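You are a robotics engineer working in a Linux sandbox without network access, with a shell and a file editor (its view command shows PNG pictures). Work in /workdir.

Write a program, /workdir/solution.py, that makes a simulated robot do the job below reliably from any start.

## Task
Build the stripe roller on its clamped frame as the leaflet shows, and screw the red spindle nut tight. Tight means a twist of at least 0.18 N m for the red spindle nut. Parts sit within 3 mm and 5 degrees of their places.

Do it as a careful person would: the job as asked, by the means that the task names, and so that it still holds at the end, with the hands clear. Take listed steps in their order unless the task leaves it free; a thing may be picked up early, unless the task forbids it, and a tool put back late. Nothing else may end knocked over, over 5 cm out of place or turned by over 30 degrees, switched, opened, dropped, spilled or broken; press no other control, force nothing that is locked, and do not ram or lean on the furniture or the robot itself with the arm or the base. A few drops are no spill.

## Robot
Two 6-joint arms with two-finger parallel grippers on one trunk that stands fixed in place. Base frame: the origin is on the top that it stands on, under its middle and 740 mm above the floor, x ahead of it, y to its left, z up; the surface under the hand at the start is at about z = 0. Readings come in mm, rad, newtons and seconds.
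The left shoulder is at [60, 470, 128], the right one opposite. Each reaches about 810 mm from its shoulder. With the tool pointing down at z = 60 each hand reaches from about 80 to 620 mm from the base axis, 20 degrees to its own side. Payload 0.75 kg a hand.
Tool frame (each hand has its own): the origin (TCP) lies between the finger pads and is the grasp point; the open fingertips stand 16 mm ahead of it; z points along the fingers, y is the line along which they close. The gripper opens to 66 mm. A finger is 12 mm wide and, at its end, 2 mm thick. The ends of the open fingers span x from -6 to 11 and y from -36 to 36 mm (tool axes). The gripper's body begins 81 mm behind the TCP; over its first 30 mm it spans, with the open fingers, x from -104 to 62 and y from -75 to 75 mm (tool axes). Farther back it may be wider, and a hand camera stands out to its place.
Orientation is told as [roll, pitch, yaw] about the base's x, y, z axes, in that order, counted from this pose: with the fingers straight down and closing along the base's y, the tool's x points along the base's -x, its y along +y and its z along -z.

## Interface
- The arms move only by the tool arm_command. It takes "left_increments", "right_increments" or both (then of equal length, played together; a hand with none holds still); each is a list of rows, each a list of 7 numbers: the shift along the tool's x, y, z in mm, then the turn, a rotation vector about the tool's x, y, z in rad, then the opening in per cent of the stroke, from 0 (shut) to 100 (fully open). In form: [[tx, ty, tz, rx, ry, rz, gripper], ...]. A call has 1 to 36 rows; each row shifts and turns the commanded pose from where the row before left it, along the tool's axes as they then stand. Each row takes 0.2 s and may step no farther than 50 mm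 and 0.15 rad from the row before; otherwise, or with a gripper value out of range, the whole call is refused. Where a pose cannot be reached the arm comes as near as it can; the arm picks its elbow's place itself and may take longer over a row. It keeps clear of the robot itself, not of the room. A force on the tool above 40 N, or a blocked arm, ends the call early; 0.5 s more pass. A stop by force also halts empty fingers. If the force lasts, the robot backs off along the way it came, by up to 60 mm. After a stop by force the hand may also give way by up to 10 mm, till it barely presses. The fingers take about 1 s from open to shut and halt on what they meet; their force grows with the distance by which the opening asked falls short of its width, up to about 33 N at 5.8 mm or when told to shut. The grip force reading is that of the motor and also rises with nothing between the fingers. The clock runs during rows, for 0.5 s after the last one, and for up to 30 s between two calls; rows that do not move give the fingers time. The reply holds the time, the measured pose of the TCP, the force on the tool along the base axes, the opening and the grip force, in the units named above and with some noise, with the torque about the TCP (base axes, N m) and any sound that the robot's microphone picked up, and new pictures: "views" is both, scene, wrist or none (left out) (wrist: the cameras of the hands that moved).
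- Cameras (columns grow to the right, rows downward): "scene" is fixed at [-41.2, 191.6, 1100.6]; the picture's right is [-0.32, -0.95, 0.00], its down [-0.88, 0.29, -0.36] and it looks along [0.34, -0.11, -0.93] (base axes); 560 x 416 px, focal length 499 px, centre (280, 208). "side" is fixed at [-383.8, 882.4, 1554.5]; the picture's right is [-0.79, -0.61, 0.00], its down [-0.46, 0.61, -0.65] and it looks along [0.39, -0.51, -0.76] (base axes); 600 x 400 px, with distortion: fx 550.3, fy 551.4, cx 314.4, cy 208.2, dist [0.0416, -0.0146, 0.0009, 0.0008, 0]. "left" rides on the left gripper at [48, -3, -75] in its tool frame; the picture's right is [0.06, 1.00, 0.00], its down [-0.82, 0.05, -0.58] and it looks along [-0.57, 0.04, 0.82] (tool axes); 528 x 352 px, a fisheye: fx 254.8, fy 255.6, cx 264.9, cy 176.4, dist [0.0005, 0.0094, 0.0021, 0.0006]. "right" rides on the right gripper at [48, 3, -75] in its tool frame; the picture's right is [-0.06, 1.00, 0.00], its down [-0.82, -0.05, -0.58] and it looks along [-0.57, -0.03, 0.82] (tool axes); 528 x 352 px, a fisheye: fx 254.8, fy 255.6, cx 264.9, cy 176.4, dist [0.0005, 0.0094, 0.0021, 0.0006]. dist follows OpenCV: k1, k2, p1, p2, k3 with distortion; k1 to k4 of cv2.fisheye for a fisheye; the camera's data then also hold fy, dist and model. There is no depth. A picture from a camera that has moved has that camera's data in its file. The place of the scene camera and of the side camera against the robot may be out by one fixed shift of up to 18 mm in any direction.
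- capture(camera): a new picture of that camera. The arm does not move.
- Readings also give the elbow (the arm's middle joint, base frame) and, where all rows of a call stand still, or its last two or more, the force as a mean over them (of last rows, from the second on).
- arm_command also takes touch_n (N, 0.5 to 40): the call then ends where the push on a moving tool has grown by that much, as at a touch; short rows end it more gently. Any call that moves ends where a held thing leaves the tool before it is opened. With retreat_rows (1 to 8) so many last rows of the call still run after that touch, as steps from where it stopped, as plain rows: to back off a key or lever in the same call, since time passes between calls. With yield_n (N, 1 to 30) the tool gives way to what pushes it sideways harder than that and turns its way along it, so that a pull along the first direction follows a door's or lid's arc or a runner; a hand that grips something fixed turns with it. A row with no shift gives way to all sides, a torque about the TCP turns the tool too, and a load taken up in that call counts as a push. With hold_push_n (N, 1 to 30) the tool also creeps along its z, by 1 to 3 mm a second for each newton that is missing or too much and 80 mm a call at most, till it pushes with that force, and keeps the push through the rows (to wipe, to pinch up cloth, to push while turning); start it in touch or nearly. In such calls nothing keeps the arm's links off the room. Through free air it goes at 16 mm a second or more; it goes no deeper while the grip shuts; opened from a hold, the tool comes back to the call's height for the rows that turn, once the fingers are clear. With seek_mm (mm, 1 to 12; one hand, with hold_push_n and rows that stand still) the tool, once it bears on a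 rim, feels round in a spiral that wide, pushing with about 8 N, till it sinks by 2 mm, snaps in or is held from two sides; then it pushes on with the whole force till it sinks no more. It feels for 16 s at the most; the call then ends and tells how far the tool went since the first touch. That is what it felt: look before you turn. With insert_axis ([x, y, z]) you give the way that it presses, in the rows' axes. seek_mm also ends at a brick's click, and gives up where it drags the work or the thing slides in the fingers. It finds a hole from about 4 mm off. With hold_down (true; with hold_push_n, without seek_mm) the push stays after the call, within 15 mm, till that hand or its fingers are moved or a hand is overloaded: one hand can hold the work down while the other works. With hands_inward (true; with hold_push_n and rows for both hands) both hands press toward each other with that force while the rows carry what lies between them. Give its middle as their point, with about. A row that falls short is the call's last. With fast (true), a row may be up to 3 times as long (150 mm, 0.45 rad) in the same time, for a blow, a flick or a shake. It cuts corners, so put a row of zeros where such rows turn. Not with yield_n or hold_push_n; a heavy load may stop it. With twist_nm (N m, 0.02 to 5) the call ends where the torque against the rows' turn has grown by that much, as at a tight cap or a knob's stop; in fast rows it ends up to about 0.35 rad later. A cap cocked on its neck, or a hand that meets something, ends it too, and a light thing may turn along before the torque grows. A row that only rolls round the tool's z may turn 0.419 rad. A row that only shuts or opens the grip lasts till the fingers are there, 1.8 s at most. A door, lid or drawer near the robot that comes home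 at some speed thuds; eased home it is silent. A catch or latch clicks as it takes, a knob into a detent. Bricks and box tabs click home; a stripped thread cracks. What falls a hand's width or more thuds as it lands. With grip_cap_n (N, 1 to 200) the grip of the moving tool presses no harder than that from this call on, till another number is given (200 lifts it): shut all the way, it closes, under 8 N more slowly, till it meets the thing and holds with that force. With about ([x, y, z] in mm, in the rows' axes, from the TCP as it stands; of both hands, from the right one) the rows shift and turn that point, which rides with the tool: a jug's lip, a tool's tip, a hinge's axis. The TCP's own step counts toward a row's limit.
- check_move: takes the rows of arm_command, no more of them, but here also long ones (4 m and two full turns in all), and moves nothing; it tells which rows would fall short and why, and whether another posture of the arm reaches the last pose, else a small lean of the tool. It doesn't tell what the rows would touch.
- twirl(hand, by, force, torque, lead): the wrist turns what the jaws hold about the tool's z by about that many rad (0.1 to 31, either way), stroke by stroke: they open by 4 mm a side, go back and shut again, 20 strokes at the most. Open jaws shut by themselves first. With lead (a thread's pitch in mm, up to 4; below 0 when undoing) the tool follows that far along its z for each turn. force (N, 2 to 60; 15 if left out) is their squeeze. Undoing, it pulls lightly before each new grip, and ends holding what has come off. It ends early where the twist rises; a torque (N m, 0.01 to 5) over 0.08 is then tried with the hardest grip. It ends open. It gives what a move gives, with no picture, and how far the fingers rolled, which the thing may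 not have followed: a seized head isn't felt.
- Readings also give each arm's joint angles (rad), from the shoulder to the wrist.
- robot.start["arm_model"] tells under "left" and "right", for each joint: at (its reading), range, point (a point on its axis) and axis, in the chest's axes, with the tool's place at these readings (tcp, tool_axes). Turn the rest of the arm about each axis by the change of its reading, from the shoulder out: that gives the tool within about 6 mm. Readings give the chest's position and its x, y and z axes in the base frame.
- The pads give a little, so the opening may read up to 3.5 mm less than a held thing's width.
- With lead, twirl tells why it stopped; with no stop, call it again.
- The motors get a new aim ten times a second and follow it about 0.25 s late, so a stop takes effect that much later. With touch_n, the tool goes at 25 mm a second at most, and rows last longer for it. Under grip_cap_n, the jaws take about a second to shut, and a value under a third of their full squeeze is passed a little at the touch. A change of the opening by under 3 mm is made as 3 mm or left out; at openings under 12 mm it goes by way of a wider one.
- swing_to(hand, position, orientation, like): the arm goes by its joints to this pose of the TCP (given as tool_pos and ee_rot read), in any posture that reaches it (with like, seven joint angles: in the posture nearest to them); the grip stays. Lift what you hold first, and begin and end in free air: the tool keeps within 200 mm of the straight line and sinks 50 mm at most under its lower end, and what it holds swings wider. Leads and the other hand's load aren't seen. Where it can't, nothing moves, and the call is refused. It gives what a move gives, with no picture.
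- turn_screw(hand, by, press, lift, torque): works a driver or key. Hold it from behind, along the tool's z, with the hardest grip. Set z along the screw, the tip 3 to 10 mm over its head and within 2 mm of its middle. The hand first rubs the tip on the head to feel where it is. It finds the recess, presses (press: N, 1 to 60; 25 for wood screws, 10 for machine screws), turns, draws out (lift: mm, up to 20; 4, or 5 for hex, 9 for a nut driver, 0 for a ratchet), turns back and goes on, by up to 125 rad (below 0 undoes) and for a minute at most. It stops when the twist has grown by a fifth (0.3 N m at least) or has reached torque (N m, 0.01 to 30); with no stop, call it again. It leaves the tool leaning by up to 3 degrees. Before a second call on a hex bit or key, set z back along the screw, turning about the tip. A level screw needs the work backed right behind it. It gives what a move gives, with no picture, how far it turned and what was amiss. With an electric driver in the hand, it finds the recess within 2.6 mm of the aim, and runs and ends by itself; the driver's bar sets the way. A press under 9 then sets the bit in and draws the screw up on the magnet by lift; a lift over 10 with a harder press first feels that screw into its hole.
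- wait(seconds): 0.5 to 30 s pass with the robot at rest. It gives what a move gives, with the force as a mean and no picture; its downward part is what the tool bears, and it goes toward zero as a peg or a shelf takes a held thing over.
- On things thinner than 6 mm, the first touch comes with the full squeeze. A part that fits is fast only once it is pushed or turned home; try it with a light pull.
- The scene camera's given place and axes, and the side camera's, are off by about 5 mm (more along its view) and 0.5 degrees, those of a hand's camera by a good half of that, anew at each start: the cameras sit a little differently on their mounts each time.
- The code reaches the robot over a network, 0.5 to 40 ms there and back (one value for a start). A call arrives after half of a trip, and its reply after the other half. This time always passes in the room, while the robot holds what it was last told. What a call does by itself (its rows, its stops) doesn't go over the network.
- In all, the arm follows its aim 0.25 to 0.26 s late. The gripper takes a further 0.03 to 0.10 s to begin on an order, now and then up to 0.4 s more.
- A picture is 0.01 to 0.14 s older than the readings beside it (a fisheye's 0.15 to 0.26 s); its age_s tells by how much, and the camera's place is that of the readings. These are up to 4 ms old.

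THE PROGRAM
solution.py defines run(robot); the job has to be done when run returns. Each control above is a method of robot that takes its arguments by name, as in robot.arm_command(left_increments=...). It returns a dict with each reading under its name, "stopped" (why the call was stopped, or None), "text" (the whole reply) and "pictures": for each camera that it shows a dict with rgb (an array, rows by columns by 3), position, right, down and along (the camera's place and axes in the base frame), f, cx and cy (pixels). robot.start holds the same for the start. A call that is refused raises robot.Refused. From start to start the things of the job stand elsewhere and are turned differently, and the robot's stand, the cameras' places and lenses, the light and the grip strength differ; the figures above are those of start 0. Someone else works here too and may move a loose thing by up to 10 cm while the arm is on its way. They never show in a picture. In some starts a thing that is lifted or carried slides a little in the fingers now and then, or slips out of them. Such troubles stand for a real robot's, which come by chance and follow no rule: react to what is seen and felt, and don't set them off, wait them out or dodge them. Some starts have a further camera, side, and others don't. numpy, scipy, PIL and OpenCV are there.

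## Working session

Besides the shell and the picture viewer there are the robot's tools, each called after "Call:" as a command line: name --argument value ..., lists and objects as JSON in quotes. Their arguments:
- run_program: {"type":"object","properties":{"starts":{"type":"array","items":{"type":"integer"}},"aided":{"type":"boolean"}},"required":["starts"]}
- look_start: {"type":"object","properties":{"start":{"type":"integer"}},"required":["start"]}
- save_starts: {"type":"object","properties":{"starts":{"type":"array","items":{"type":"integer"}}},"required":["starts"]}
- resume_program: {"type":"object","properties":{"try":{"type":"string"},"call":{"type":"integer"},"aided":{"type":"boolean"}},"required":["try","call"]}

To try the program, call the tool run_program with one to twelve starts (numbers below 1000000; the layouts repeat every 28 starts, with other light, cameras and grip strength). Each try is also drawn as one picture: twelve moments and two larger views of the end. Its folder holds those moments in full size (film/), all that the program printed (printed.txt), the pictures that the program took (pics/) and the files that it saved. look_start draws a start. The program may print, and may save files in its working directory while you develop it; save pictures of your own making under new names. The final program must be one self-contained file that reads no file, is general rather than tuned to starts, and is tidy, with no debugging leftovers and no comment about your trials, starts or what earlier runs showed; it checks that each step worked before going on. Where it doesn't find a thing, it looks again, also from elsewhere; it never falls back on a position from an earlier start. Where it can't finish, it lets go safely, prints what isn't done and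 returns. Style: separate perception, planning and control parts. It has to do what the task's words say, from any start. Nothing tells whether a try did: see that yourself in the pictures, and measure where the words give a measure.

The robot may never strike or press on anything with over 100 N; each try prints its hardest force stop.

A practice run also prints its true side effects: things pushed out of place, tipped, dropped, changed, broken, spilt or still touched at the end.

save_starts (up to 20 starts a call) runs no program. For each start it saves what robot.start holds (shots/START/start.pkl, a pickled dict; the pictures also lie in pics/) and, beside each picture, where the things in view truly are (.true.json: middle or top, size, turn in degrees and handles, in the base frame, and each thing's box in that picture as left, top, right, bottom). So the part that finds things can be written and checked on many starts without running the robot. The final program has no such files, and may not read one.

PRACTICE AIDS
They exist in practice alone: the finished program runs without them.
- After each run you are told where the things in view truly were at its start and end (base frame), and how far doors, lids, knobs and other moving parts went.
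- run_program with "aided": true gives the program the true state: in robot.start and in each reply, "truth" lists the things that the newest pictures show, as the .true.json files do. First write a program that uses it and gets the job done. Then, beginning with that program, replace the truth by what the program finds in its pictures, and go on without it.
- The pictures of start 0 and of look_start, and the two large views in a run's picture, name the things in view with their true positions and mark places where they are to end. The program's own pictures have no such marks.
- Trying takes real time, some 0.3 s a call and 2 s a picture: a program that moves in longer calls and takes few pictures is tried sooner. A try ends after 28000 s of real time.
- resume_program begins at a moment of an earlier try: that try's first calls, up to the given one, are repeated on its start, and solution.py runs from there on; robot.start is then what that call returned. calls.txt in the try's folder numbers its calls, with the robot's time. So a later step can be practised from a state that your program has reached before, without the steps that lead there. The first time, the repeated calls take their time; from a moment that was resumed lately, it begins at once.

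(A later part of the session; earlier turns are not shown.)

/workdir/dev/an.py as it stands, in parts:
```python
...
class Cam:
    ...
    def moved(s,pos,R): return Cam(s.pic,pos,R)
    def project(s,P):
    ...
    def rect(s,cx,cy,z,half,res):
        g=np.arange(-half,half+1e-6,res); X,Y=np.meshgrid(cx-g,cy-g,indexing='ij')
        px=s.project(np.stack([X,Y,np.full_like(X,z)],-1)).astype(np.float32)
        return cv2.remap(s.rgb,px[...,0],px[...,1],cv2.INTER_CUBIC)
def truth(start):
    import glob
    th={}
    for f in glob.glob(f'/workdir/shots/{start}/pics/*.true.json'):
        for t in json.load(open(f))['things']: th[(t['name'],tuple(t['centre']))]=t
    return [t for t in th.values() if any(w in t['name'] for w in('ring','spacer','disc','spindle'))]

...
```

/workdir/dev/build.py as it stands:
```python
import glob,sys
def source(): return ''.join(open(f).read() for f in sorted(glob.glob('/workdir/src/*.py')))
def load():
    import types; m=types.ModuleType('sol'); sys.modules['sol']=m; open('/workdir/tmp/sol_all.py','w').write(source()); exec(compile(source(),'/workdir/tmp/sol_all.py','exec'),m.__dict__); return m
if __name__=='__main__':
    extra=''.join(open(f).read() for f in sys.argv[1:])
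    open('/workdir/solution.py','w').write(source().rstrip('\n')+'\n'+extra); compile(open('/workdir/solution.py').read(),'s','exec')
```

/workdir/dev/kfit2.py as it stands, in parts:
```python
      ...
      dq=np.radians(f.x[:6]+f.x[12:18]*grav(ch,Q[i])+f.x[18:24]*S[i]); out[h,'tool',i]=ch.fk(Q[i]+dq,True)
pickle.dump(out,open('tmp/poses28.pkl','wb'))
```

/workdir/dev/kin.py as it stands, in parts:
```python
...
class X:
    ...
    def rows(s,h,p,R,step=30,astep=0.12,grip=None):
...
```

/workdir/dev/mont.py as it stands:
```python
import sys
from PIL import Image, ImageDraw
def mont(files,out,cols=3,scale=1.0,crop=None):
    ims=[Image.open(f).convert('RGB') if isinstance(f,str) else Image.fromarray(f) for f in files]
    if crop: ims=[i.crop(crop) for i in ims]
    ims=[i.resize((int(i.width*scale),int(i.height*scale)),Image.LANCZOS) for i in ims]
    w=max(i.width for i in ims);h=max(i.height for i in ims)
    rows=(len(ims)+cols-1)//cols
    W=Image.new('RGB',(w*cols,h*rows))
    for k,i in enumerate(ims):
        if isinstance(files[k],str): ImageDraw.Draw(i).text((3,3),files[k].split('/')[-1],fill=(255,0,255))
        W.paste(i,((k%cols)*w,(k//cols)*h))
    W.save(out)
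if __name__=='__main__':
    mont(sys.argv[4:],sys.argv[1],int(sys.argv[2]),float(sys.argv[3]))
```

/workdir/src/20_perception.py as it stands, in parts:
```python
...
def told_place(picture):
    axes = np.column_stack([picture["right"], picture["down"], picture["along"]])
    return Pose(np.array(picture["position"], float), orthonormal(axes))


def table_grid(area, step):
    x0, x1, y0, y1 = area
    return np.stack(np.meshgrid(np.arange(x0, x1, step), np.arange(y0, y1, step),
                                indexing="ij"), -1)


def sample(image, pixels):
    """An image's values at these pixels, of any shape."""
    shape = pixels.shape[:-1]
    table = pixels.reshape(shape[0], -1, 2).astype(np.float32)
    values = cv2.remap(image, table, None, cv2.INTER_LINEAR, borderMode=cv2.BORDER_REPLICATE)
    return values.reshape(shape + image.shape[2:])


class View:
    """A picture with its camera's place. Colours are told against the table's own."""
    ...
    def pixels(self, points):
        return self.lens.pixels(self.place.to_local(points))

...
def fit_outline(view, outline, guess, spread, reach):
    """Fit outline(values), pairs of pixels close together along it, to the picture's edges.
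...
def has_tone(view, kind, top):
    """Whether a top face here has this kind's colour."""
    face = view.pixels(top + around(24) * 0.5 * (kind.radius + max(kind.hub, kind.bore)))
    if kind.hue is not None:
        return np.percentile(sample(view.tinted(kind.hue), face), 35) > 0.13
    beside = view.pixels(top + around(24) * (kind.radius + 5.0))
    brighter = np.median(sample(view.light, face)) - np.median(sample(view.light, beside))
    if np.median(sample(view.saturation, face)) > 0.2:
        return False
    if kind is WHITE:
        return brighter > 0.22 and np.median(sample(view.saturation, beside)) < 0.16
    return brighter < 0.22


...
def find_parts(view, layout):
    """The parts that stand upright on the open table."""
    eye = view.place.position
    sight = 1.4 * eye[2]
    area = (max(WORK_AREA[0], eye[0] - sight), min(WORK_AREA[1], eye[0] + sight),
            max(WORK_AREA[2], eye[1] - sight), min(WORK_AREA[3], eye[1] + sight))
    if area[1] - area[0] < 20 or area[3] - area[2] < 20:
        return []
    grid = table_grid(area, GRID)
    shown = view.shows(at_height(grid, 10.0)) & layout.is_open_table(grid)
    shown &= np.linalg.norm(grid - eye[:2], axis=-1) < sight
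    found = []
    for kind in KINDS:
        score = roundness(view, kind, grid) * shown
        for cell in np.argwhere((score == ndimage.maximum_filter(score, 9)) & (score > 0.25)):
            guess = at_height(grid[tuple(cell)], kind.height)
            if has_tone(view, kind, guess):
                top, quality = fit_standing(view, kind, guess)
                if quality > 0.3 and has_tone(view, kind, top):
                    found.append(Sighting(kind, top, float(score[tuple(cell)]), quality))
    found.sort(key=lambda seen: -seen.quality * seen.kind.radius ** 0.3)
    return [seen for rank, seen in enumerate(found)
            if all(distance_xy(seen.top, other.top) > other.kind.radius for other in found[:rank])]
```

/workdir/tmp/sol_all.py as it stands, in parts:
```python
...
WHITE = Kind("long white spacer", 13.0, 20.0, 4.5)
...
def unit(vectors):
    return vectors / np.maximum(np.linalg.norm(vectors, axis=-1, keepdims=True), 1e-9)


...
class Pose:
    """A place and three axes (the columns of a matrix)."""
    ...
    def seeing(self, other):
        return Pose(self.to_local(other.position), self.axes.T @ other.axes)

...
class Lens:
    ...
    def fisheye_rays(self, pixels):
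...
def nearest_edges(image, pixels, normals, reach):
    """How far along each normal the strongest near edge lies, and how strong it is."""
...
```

View /workdir/tmp/a.png

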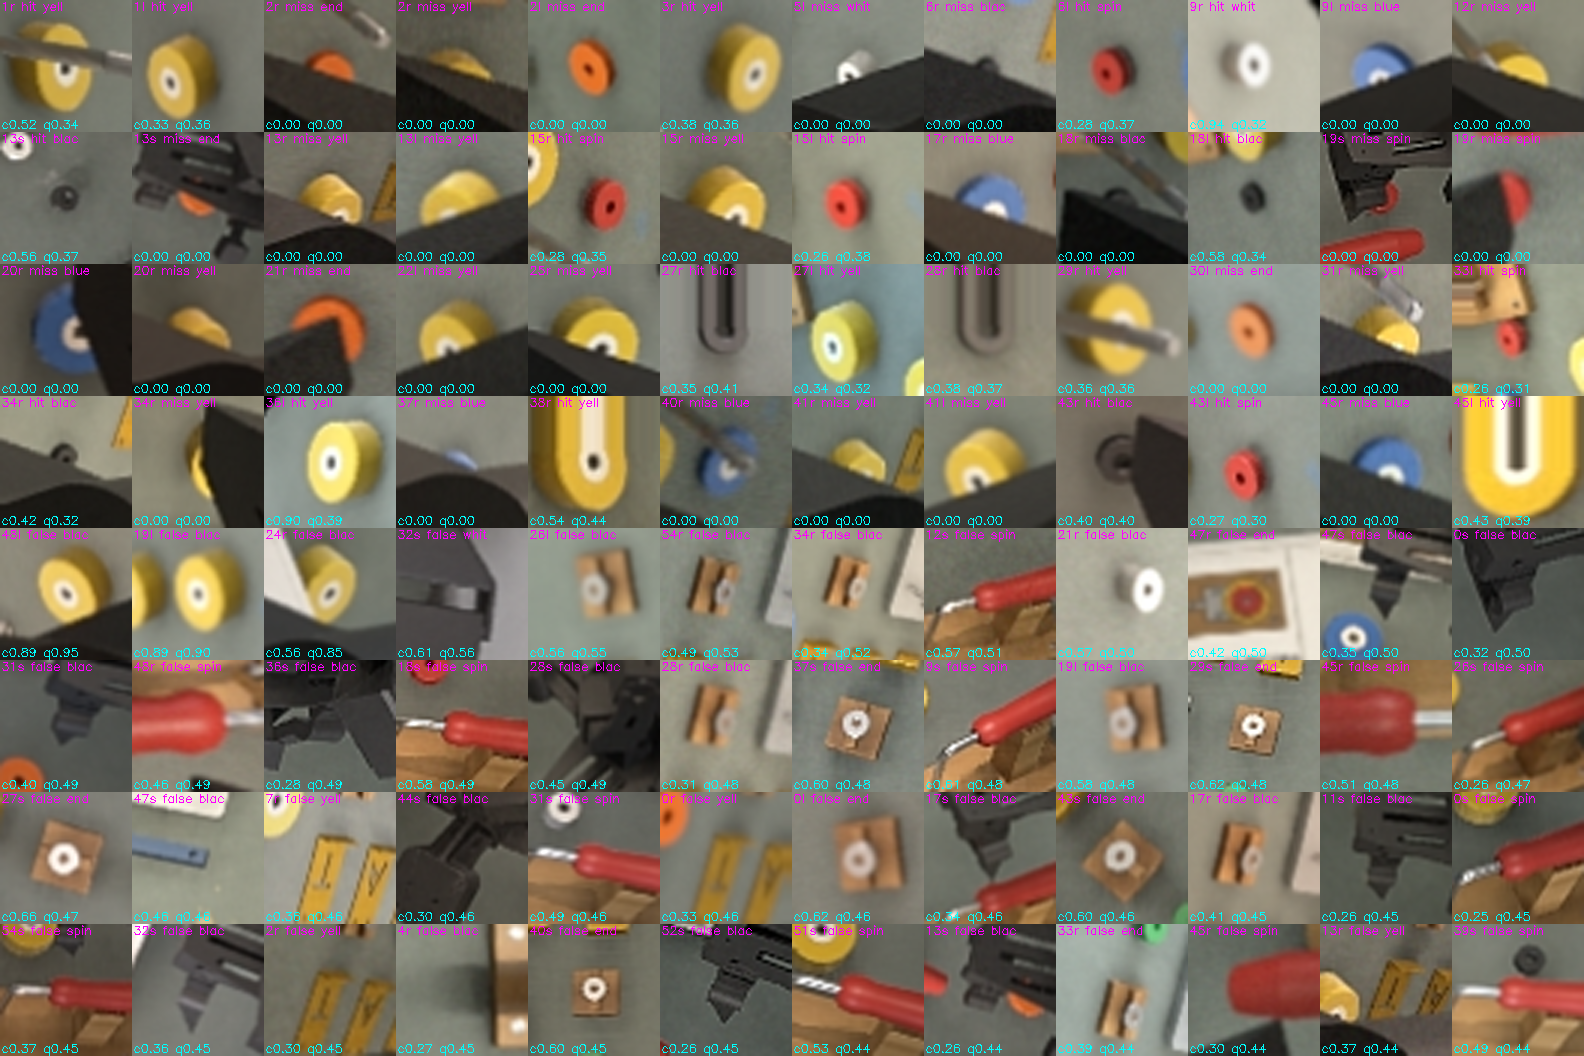

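```bash
cd /workdir; python3 - <<'E'
p='src/20_perception.py'; s=open(p).read()
s=s.replace('''    if np.median(sample(view.saturation, face)) > 0.2:
        return False
    if kind is WHITE:
        return brighter > 0.22 and np.median(sample(view.saturation, beside)) < 0.16
    return brighter < 0.22
''','''    grey = all(np.median(sample(view.saturation, ring)) < 0.18 for ring in (face, beside))
    return grey and (brighter > 0.22) == (kind is WHITE)
''').replace("(score > 0.25)","(score > 0.38)").replace("if quality > 0.3 and","if quality > 0.5 and")
s+='''
# ---- The hand's own fingertips

# The open finger's silhouette in the tool's axes: near flank, two corners, far flank.
FINGER_OUTLINE = np.array([[10.7, 42.0, -5.0], [8.0, 34.5, 16.0], [-2.0, 33.5, 16.0], [-7.5, 33.5, -5.0]])


def find_fingertips(view):
    """For a view placed in the tool's axes: each fingertip's place and the ray it is seen on."""
    seen = []
    for side in (-1, 1):
        corners = FINGER_OUTLINE * [1, side, 1]
        share = np.linspace(0.15, 0.85, 12)[:, None] + np.array([0.0, 0.01])[:, None, None]
        edges = view.pixels(np.concatenate([a + share * (b - a) for a, b in zip(corners, corners[1:])], 1))
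        outward = unit(edges[1] - edges[0])[:, ::-1] * [-side, side]
        shifts = table_grid((-26, 27, -26, 27), 1.0).reshape(-1, 1, 2)
        step = (sample(view.light, edges[0] + shifts + 2 * outward)
                - sample(view.light, edges[0] + shifts - 2 * outward))
        guess = shifts[step.clip(-0.3, 0.3).mean(1).argmax(), 0]
        fit = fit_outline(view, lambda shift: edges + shift, guess, (2.0, 2.0), 2.0)
        if fit.support.reshape(3, -1).mean(1).min() > 0.6:
            tip = corners[1:3].mean(0)
            seen.append((tip, view.lens.fisheye_rays(view.pixels(tip) + fit.values)))
    return seen

'''
open(p,'w').write(s)
E
cat > tmp/v.py <<'E'
import sys,pickle; sys.path.insert(0,'dev')
import numpy as np, cv2
from build import load
from mont import mont
from scipy.spatial.transform import Rotation as Rot
np.set_printoptions(suppress=True,precision=2,linewidth=200)
S=load()
def view(st,h):
    p=st['pictures'][h]; tool=S.Pose(np.array(st[h+'_tool_pos']),Rot.from_euler('xyz',st[h+'_ee_rot']).as_matrix()@S.POINTING_DOWN)
    v=S.View(p,S.told_place(p)); v.place=tool.seeing(v.place); return v
ims=[]
for h in ('right','left'):
    V=[view(pickle.load(open(f'shots/{s}/start.pkl','rb')),h) for s in range(88)]
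    for side in (-1,1):
        sh=[];cr=[]
        for v in V:
            for tip,ray in S.find_fingertips(v):
                if tip[1]*side>0:
                    px=v.lens.pixels(ray); sh.append(px-v.pixels(tip)); cr.append(cv2.getRectSubPix(v.rgb,(91,91),tuple(map(float,px))))
        sh=np.array(sh); print(h,side,len(sh),sh.mean(0),sh.std(0),abs(sh).max(0))
        im=cv2.resize(np.median(cr,0).astype(np.uint8),None,fx=8,fy=8,interpolation=cv2.INTER_CUBIC)
        c=S.FINGER_OUTLINE*[1,side,1]; q=v.pixels(c)-v.pixels(c[1:3].mean(0))+45.5
        cv2.polylines(im,[(q*8).astype(np.int32)],False,(255,0,0),1); ims.append(im)
        pickle.dump((np.median(cr,0),sh.mean(0),v.pixels(c[1:3].mean(0))),open(f'tmp/fing_{h}{side}.pkl','wb'))
mont(ims,'tmp/a.png',2,.75)
E
python3 tmp/v.py
```

```text
right -1 5 [6.35 2.51] [5.12 2.22] [11.27  5.28]
right 1 11 [-0.07 -0.77] [5.49 4.01] [10.36  5.58]
left -1 9 [3.1  0.33] [3.51 3.82] [8.3  8.66]
left 1 4 [-2.42  2.51] [4.59 3.3 ] [7.03 8.2 ]
```

View /workdir/tmp/a.png

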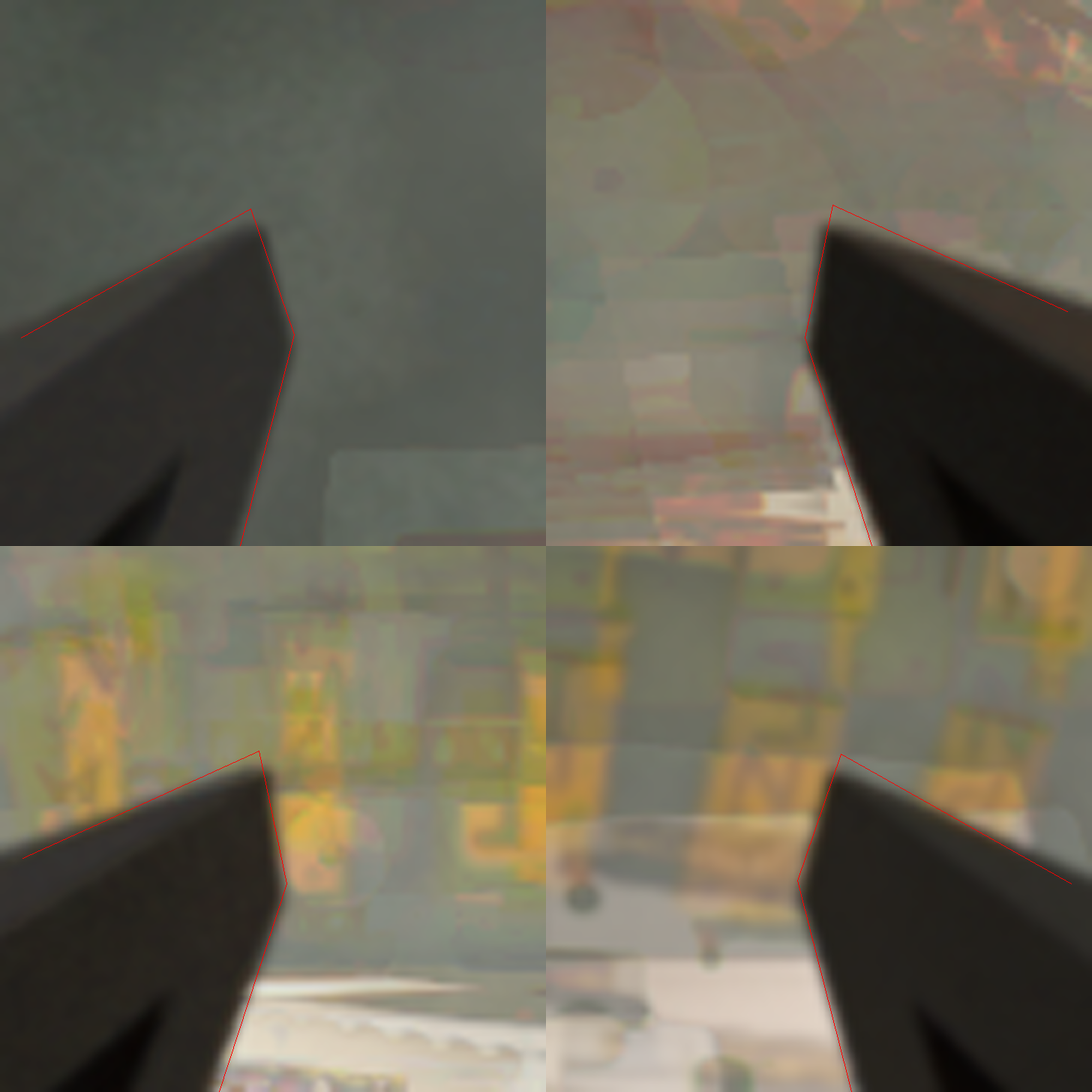

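```bash
cd /workdir; cat > tmp/v2.py <<'E'
exec(open('tmp/v.py').read().split("ims=[]")[0])
from scipy.optimize import least_squares
import re
src=open('tmp/sol_all.py').read()
V={h:[view(pickle.load(open(f'shots/{s}/start.pkl','rb')),h) for s in range(88)] for h in ('right','left')}
for h in V:
    for v in V[h]: del v.hue,v.tint,v.saturation
O=np.array([[12.3, 42.0, -5.0], [7.0, 34.3, 16.0], [-2.0, 33.5, 16.0], [-7.5, 33.9, -5.0]])
for it in range(4):
    S.FINGER_OUTLINE=O; rows=[]
    for h in V:
        for side in (-1,1):
            sh=[];cr=[]
            for v in V[h]:
                for tip,ray in S.find_fingertips(v):
                    if tip[1]*side>0:
                        px=v.lens.pixels(ray); sh.append(px-v.pixels(tip)); cr.append(cv2.getRectSubPix(v.rgb,(111,111),tuple(map(float,px))))
            sh=np.array(sh); print(h,side,len(sh),sh.mean(0),sh.std(0),end=' | ')
            c=O*[1,side,1]; share=np.linspace(.15,.85,12)[:,None]+np.array([0,.01])[:,None,None]
            e=v.pixels(np.concatenate([a+share*(b-a) for a,b in zip(c,c[1:])],1)); n=S.unit(e[1]-e[0])[:,::-1]*[-1,1]
            off,_=S.nearest_edges(np.median(cr,0).astype(np.float32),e[0]-v.pixels(c[1:3].mean(0))+55,n,3.)
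            rows.append((v,side,e[0]+n*off[:,None]+sh.mean(0),n))
    def mk(x): o=O.copy(); o[:,:2]+=x.reshape(4,2); return o
    def res(x):
        r=[]
        for v,side,p,n in rows:
            c=mk(x)*[1,side,1]; e=v.pixels(np.concatenate([a+share[0]*(b-a) for a,b in zip(c,c[1:])])); r.append(((e-p)*n).sum(1))
        return np.r_[np.ravel(r),x*.02]
    f=least_squares(res,np.zeros(8)); O=mk(f.x); print('\n',O.round(2).tolist(),f.fun.std())
E
python3 tmp/v2.py
```

```text
right -1 78 [ 2.3 -3.3] [4.32 4.15] | right 1 79 [-0.72 -3.93] [4.83 4.31] | left -1 82 [ 1.48 -3.57] [4.35 4.33] | left 1 87 [-1.18 -3.44] [4.56 4.16] | 
 [[7.6, 64.87, -5.0], [8.76, 32.98, 16.0], [-1.57, 32.88, 16.0], [-18.97, 39.75, -5.0]] 0.4637593072524707
right -1 27 [ 0.91 -1.08] [4.31 3.38] | right 1 52 [ 0.83 -1.94] [4.77 3.49] | left -1 54 [-0.5  -1.51] [3.92 3.46] | left 1 31 [-0.67 -0.34] [3.77 4.01] | 
 [[-8.16, 139.98, -5.0], [8.67, 32.76, 16.0], [-0.03, 32.79, 16.0], [-46.92, 53.65, -5.0]] 1.1137147831431629
right -1 0 nan nan | /workdir/tmp/v2.py:18: RuntimeWarning: Mean of empty slice.
  sh=np.array(sh); print(h,side,len(sh),sh.mean(0),sh.std(0),end=' | ')
numpy/_core/_methods.py:144: RuntimeWarning: invalid value encountered in scalar divide
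  ret = ret.dtype.type(ret / rcount)
numpy/_core/_methods.py:222: RuntimeWarning: Degrees of freedom <= 0 for slice
  ret = _var(a, axis=axis, dtype=dtype, out=out, ddof=ddof,
numpy/_core/_methods.py:180: RuntimeWarning: invalid value encountered in divide
  arrmean = um.true_divide(arrmean, div, out=arrmean,
numpy/_core/_methods.py:214: RuntimeWarning: invalid value encountered in scalar divide
  ret = ret.dtype.type(ret / rcount)
numpy/_core/fromnumeric.py:3860: RuntimeWarning: Mean of empty slice.
  return _methods._mean(a, axis=axis, dtype=dtype,
Traceback (most recent call last):
  File "/workdir/tmp/v2.py", line 21, in <module>
    off,_=S.nearest_edges(np.median(cr,0).astype(np.float32),e[0]-v.pixels(c[1:3].mean(0))+55,n,3.)
          ~~~~~~~~~~~~~~~^^^^^^^^^^^^^^^^^^^^^^^^^^^^^^^^^^^^^^^^^^^^^^^^^^^^^^^^^^^^^^^^^^^^^^^^^^
  File "/workdir/tmp/sol_all.py", line 270, in nearest_edges
    profiles = sample(image, pixels[:, None] + normals[:, None] * steps[None, :, None])
  File "/workdir/tmp/sol_all.py", line 198, in sample
    values = cv2.remap(image, table, None, cv2.INTER_LINEAR, borderMode=cv2.BORDER_REPLICATE)
cv2.error: OpenCV(4.12.0) :-1: error: (-5:Bad argument) in function 'remap'
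> Overload resolution failed:
>  - src is not a numpy array, neither a scalar
>  - Expected Ptr<cv::UMat> for argument 'src'
```

```bash
cd /workdir; sed -i 's/np.r_\[np.ravel(r),x\*.02\]/np.r_[np.ravel(r),x*[.02,50,.02,.02,.02,.02,.02,50]]/; s/O=np.array(\[\[12.3.*/O=np.array([[12.8, 40.0, -3.0], [8.7, 33.0, 16.0], [-1.5, 33.0, 16.0], [-7.5, 33.0, -3.0]])/' tmp/v2.py; python3 tmp/v2.py
```

```text
right -1 14 [-0.21  0.12] [5.57 4.63] | right 1 5 [2.65 0.71] [3.05 4.99] | left -1 6 [0.34 0.62] [3.52 3.93] | left 1 12 [0.62 0.06] [4.42 3.95] | 
 [[12.87, 40.0, -3.0], [8.25, 33.31, 16.0], [-2.74, 33.36, 16.0], [-4.44, 33.0, -3.0]] 0.7888682474958926
right -1 79 [ 1.63 -0.78] [4.32 4.08] | right 1 81 [ 0.2  -1.25] [4.76 4.43] | left -1 86 [ 0.45 -1.3 ] [4.39 4.44] | left 1 88 [-0.48 -0.83] [4.59 4.3 ] | 
 [[12.97, 40.0, -3.0], [8.79, 32.94, 16.0], [-1.74, 33.03, 16.0], [-4.78, 33.0, -3.0]] 0.5798102779980678
right -1 75 [1.37 0.22] [4.3  4.17] | right 1 83 [ 0.68 -0.26] [4.79 4.55] | left -1 88 [-0.15 -0.26] [4.35 4.46] | left 1 88 [0.01 0.15] [4.59 4.32] | 
 [[12.93, 40.0, -3.0], [8.77, 32.9, 16.0], [-1.75, 33.02, 16.0], [-4.91, 33.0, -3.0]] 0.6144517890346942
right -1 77 [1.36 0.42] [4.45 4.12] | right 1 82 [ 0.8  -0.44] [4.8  4.48] | left -1 87 [-0.23 -0.37] [4.37 4.48] | left 1 88 [0.09 0.08] [4.58 4.33] | 
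 [[12.92, 40.0, -3.0], [8.76, 32.91, 16.0], [-1.73, 33.01, 16.0], [-4.96, 33.0, -3.0]] 0.6767088182110489
```

```bash
cd /workdir; sed -i 's/^FINGER_OUTLINE = .*/FINGER_OUTLINE = np.array([[12.9, 40.0, -3.0], [8.8, 33.0, 16.0], [-1.7, 33.0, 16.0], [-4.9, 33.0, -3.0]])/' src/20_perception.py
cat > tmp/v.py <<'E'
import sys; sys.path.insert(0,'dev')
from an import *
from mont import mont
np.set_printoptions(suppress=True,precision=1)
L=pickle.load(open('runs/009_start28/log.pkl','rb'))
PS=pickle.load(open('tmp/poses28.pkl','rb'))
ims=[]
for pi,ci,ti,ax in ((75,75,75,0),(77,75,76,1)):
    c=Cam(L[pi][2]['pictures']['left']).moved(*PS['left',ci]); p,R=PS['right','tool',ti][:2]
    a=np.arange(-200,200,.5); z=np.arange(-330,40,.5); A,Z=np.meshgrid(a,z); P=np.zeros(A.shape+(3,)); P[...,ax]=A; P[...,2]=Z
    im=sample((255*(c.rgb/255.)**.5).astype(np.uint8),c.project(p+P@R.T)).copy(); print(R.T@(c.pos-p))
    for v in range(-200,200,50): cv2.line(im,((v+200)*2,0),((v+200)*2,740),(255,0,0),1); cv2.putText(im,str(v),((v+200)*2+2,735),0,.45,(255,255,0),1)
    for v in range(-300,40,50): cv2.line(im,(0,(v+330)*2),(800,(v+330)*2),(255,0,0),1); cv2.putText(im,str(v),(2,(v+330)*2-2),0,.45,(255,255,0),1)
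    ims.append(im)
for s in (0,13,22,24):
    st=pickle.load(open(f'shots/{s}/start.pkl','rb')); c=Cam(st['pictures']['scene']); im=c.rect(250,-350,0,400,1.).copy()
    for y in (-600,-650,-700): cv2.line(im,(50-y,0),(50-y,800),(255,0,0),1)
    cv2.circle(im,(520,590),105,(0,255,255),1); cv2.circle(im,(50,650),48,(0,255,255),1)
    ims.append(im[:740])
mont(ims[:4],'tmp/a.png',2)
E
python3 tmp/v.py
```

```text
[-14.1 318.1 -33.1]
[-318.   -11.5  -35.5]
```

View /workdir/tmp/a.png

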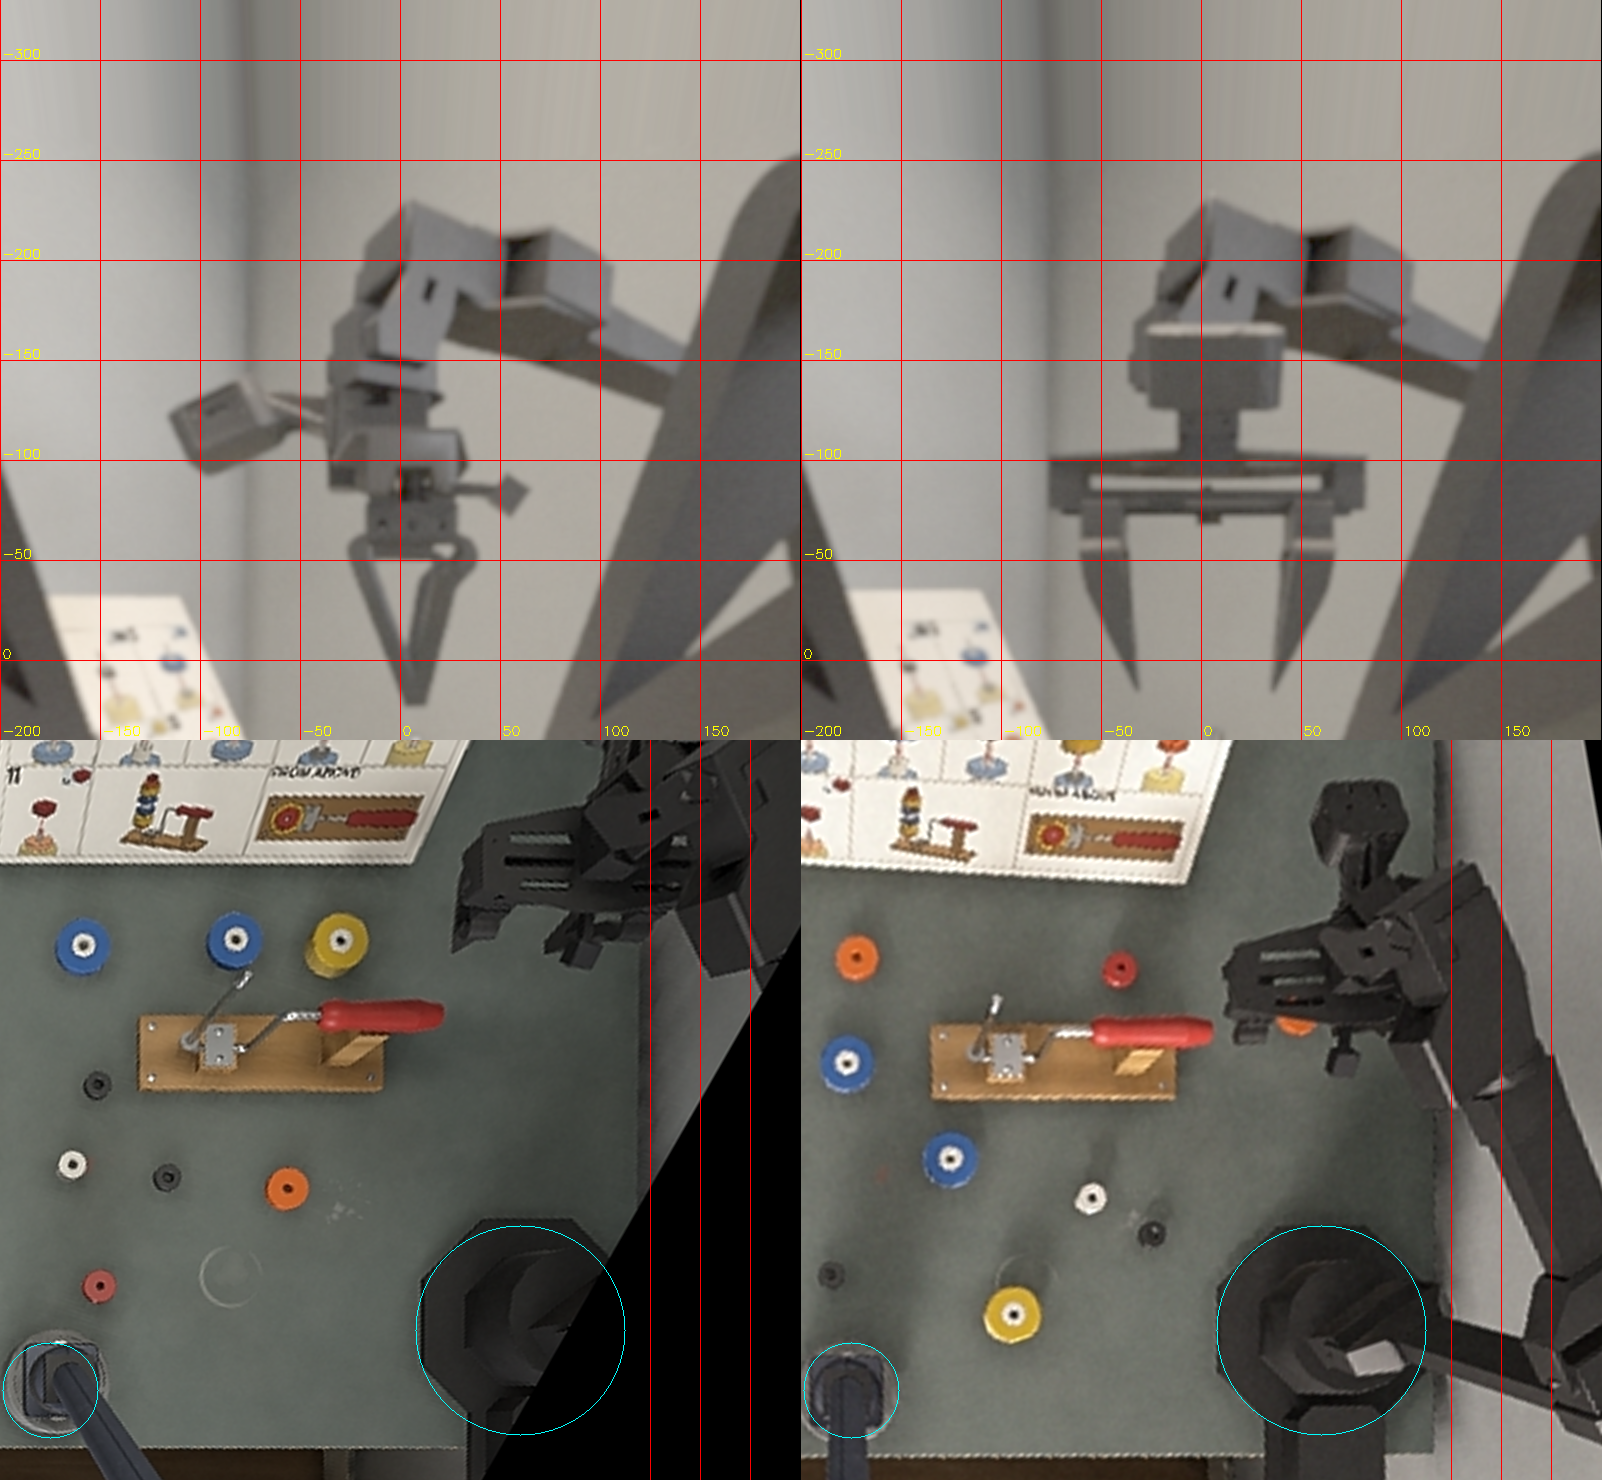

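```bash
cd /workdir; cat > tmp/v.py <<'E'
import sys; sys.path.insert(0,'dev')
from an import *
from mont import mont
np.set_printoptions(suppress=True,precision=1)
for s in range(28):
    T=[t for t in truth(s) if 'leaf' not in t['name']]
    lo=min(T,key=lambda t:t['centre'][1]); near=min(T,key=lambda t:np.hypot(t['centre'][0]-60,t['centre'][1]+470))
    if lo['centre'][1]<-440: print(s,lo['name'],lo['centre'])
    d=np.hypot(near['centre'][0]-60,near['centre'][1]+470)
    if d<215: print('     near base',s,near['name'],near['centre'],round(d))
ims=[]
for s in (22,9,3,46):
    st=pickle.load(open(f'shots/{s}/start.pkl','rb')); c=Cam(st['pictures']['scene']); im=c.rect(-200,-450,-740,400,2.).copy()
    for y in (-600,-650,-700): cv2.line(im,((-50-y)//2,0),((-50-y)//2,800),(255,0,0),1)
    ims.append(im)
for s in (26,19,15,5):
    st=pickle.load(open(f'shots/{s}/start.pkl','rb')); c=Cam(st['pictures']['side']); im=c.rect(300,-450,0,400,2.).copy()
    for y in (-600,-650,-700): cv2.line(im,((-50-y)//2,0),((-50-y)//2,800),(255,0,0),1)
    ims.append(im)
mont(ims,'tmp/a.png',4)
E
python3 tmp/v.py
```

```text
1 narrow blue ring [315.0, -496.0, 7.0]
     near base 1 red spindle nut [154.0, -359.0, 8.0] 145
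2 red spindle nut [308.0, -494.0, 8.0]
3 orange end disc [328.0, -441.0, 5.0]
     near base 3 short black spacer [130.0, -351.0, 5.0] 138
     near base 4 orange end disc [214.0, -417.0, 5.0] 163
7 narrow blue ring [264.0, -445.0, 7.0]
     near base 7 short black spacer [135.0, -316.0, 5.0] 171
8 narrow blue ring [295.0, -473.0, 7.0]
     near base 10 orange end disc [109.0, -318.0, 5.0] 160
     near base 11 narrow blue ring [154.0, -334.0, 7.0] 165
     near base 12 short black spacer [167.0, -366.0, 5.0] 149
13 orange end disc [373.0, -448.0, 5.0]
     near base 13 short black spacer [154.0, -303.0, 5.0] 192
     near base 14 orange end disc [198.0, -346.0, 5.0] 186
     near base 15 orange end disc [199.0, -312.0, 5.0] 210
     near base 16 orange end disc [81.0, -319.0, 5.0] 152
18 orange end disc [217.0, -500.0, 5.0]
     near base 18 orange end disc [217.0, -500.0, 5.0] 160
19 red spindle nut [413.0, -460.0, 8.0]
     near base 19 orange end disc [200.0, -388.0, 5.0] 162
21 narrow blue ring [242.0, -544.0, 7.0]
     near base 21 narrow blue ring [242.0, -544.0, 7.0] 196
23 narrow blue ring [275.0, -465.0, 7.0]
     near base 23 red spindle nut [83.0, -333.0, 8.0] 139
     near base 24 narrow blue ring [102.0, -263.0, 7.0] 211
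     near base 25 orange end disc [212.0, -376.0, 5.0] 179
26 red spindle nut [226.0, -509.0, 8.0]
     near base 26 narrow blue ring [91.0, -328.0, 7.0] 145
27 narrow blue ring [260.0, -517.0, 7.0]
     near base 27 orange end disc [149.0, -327.0, 5.0] 168
```

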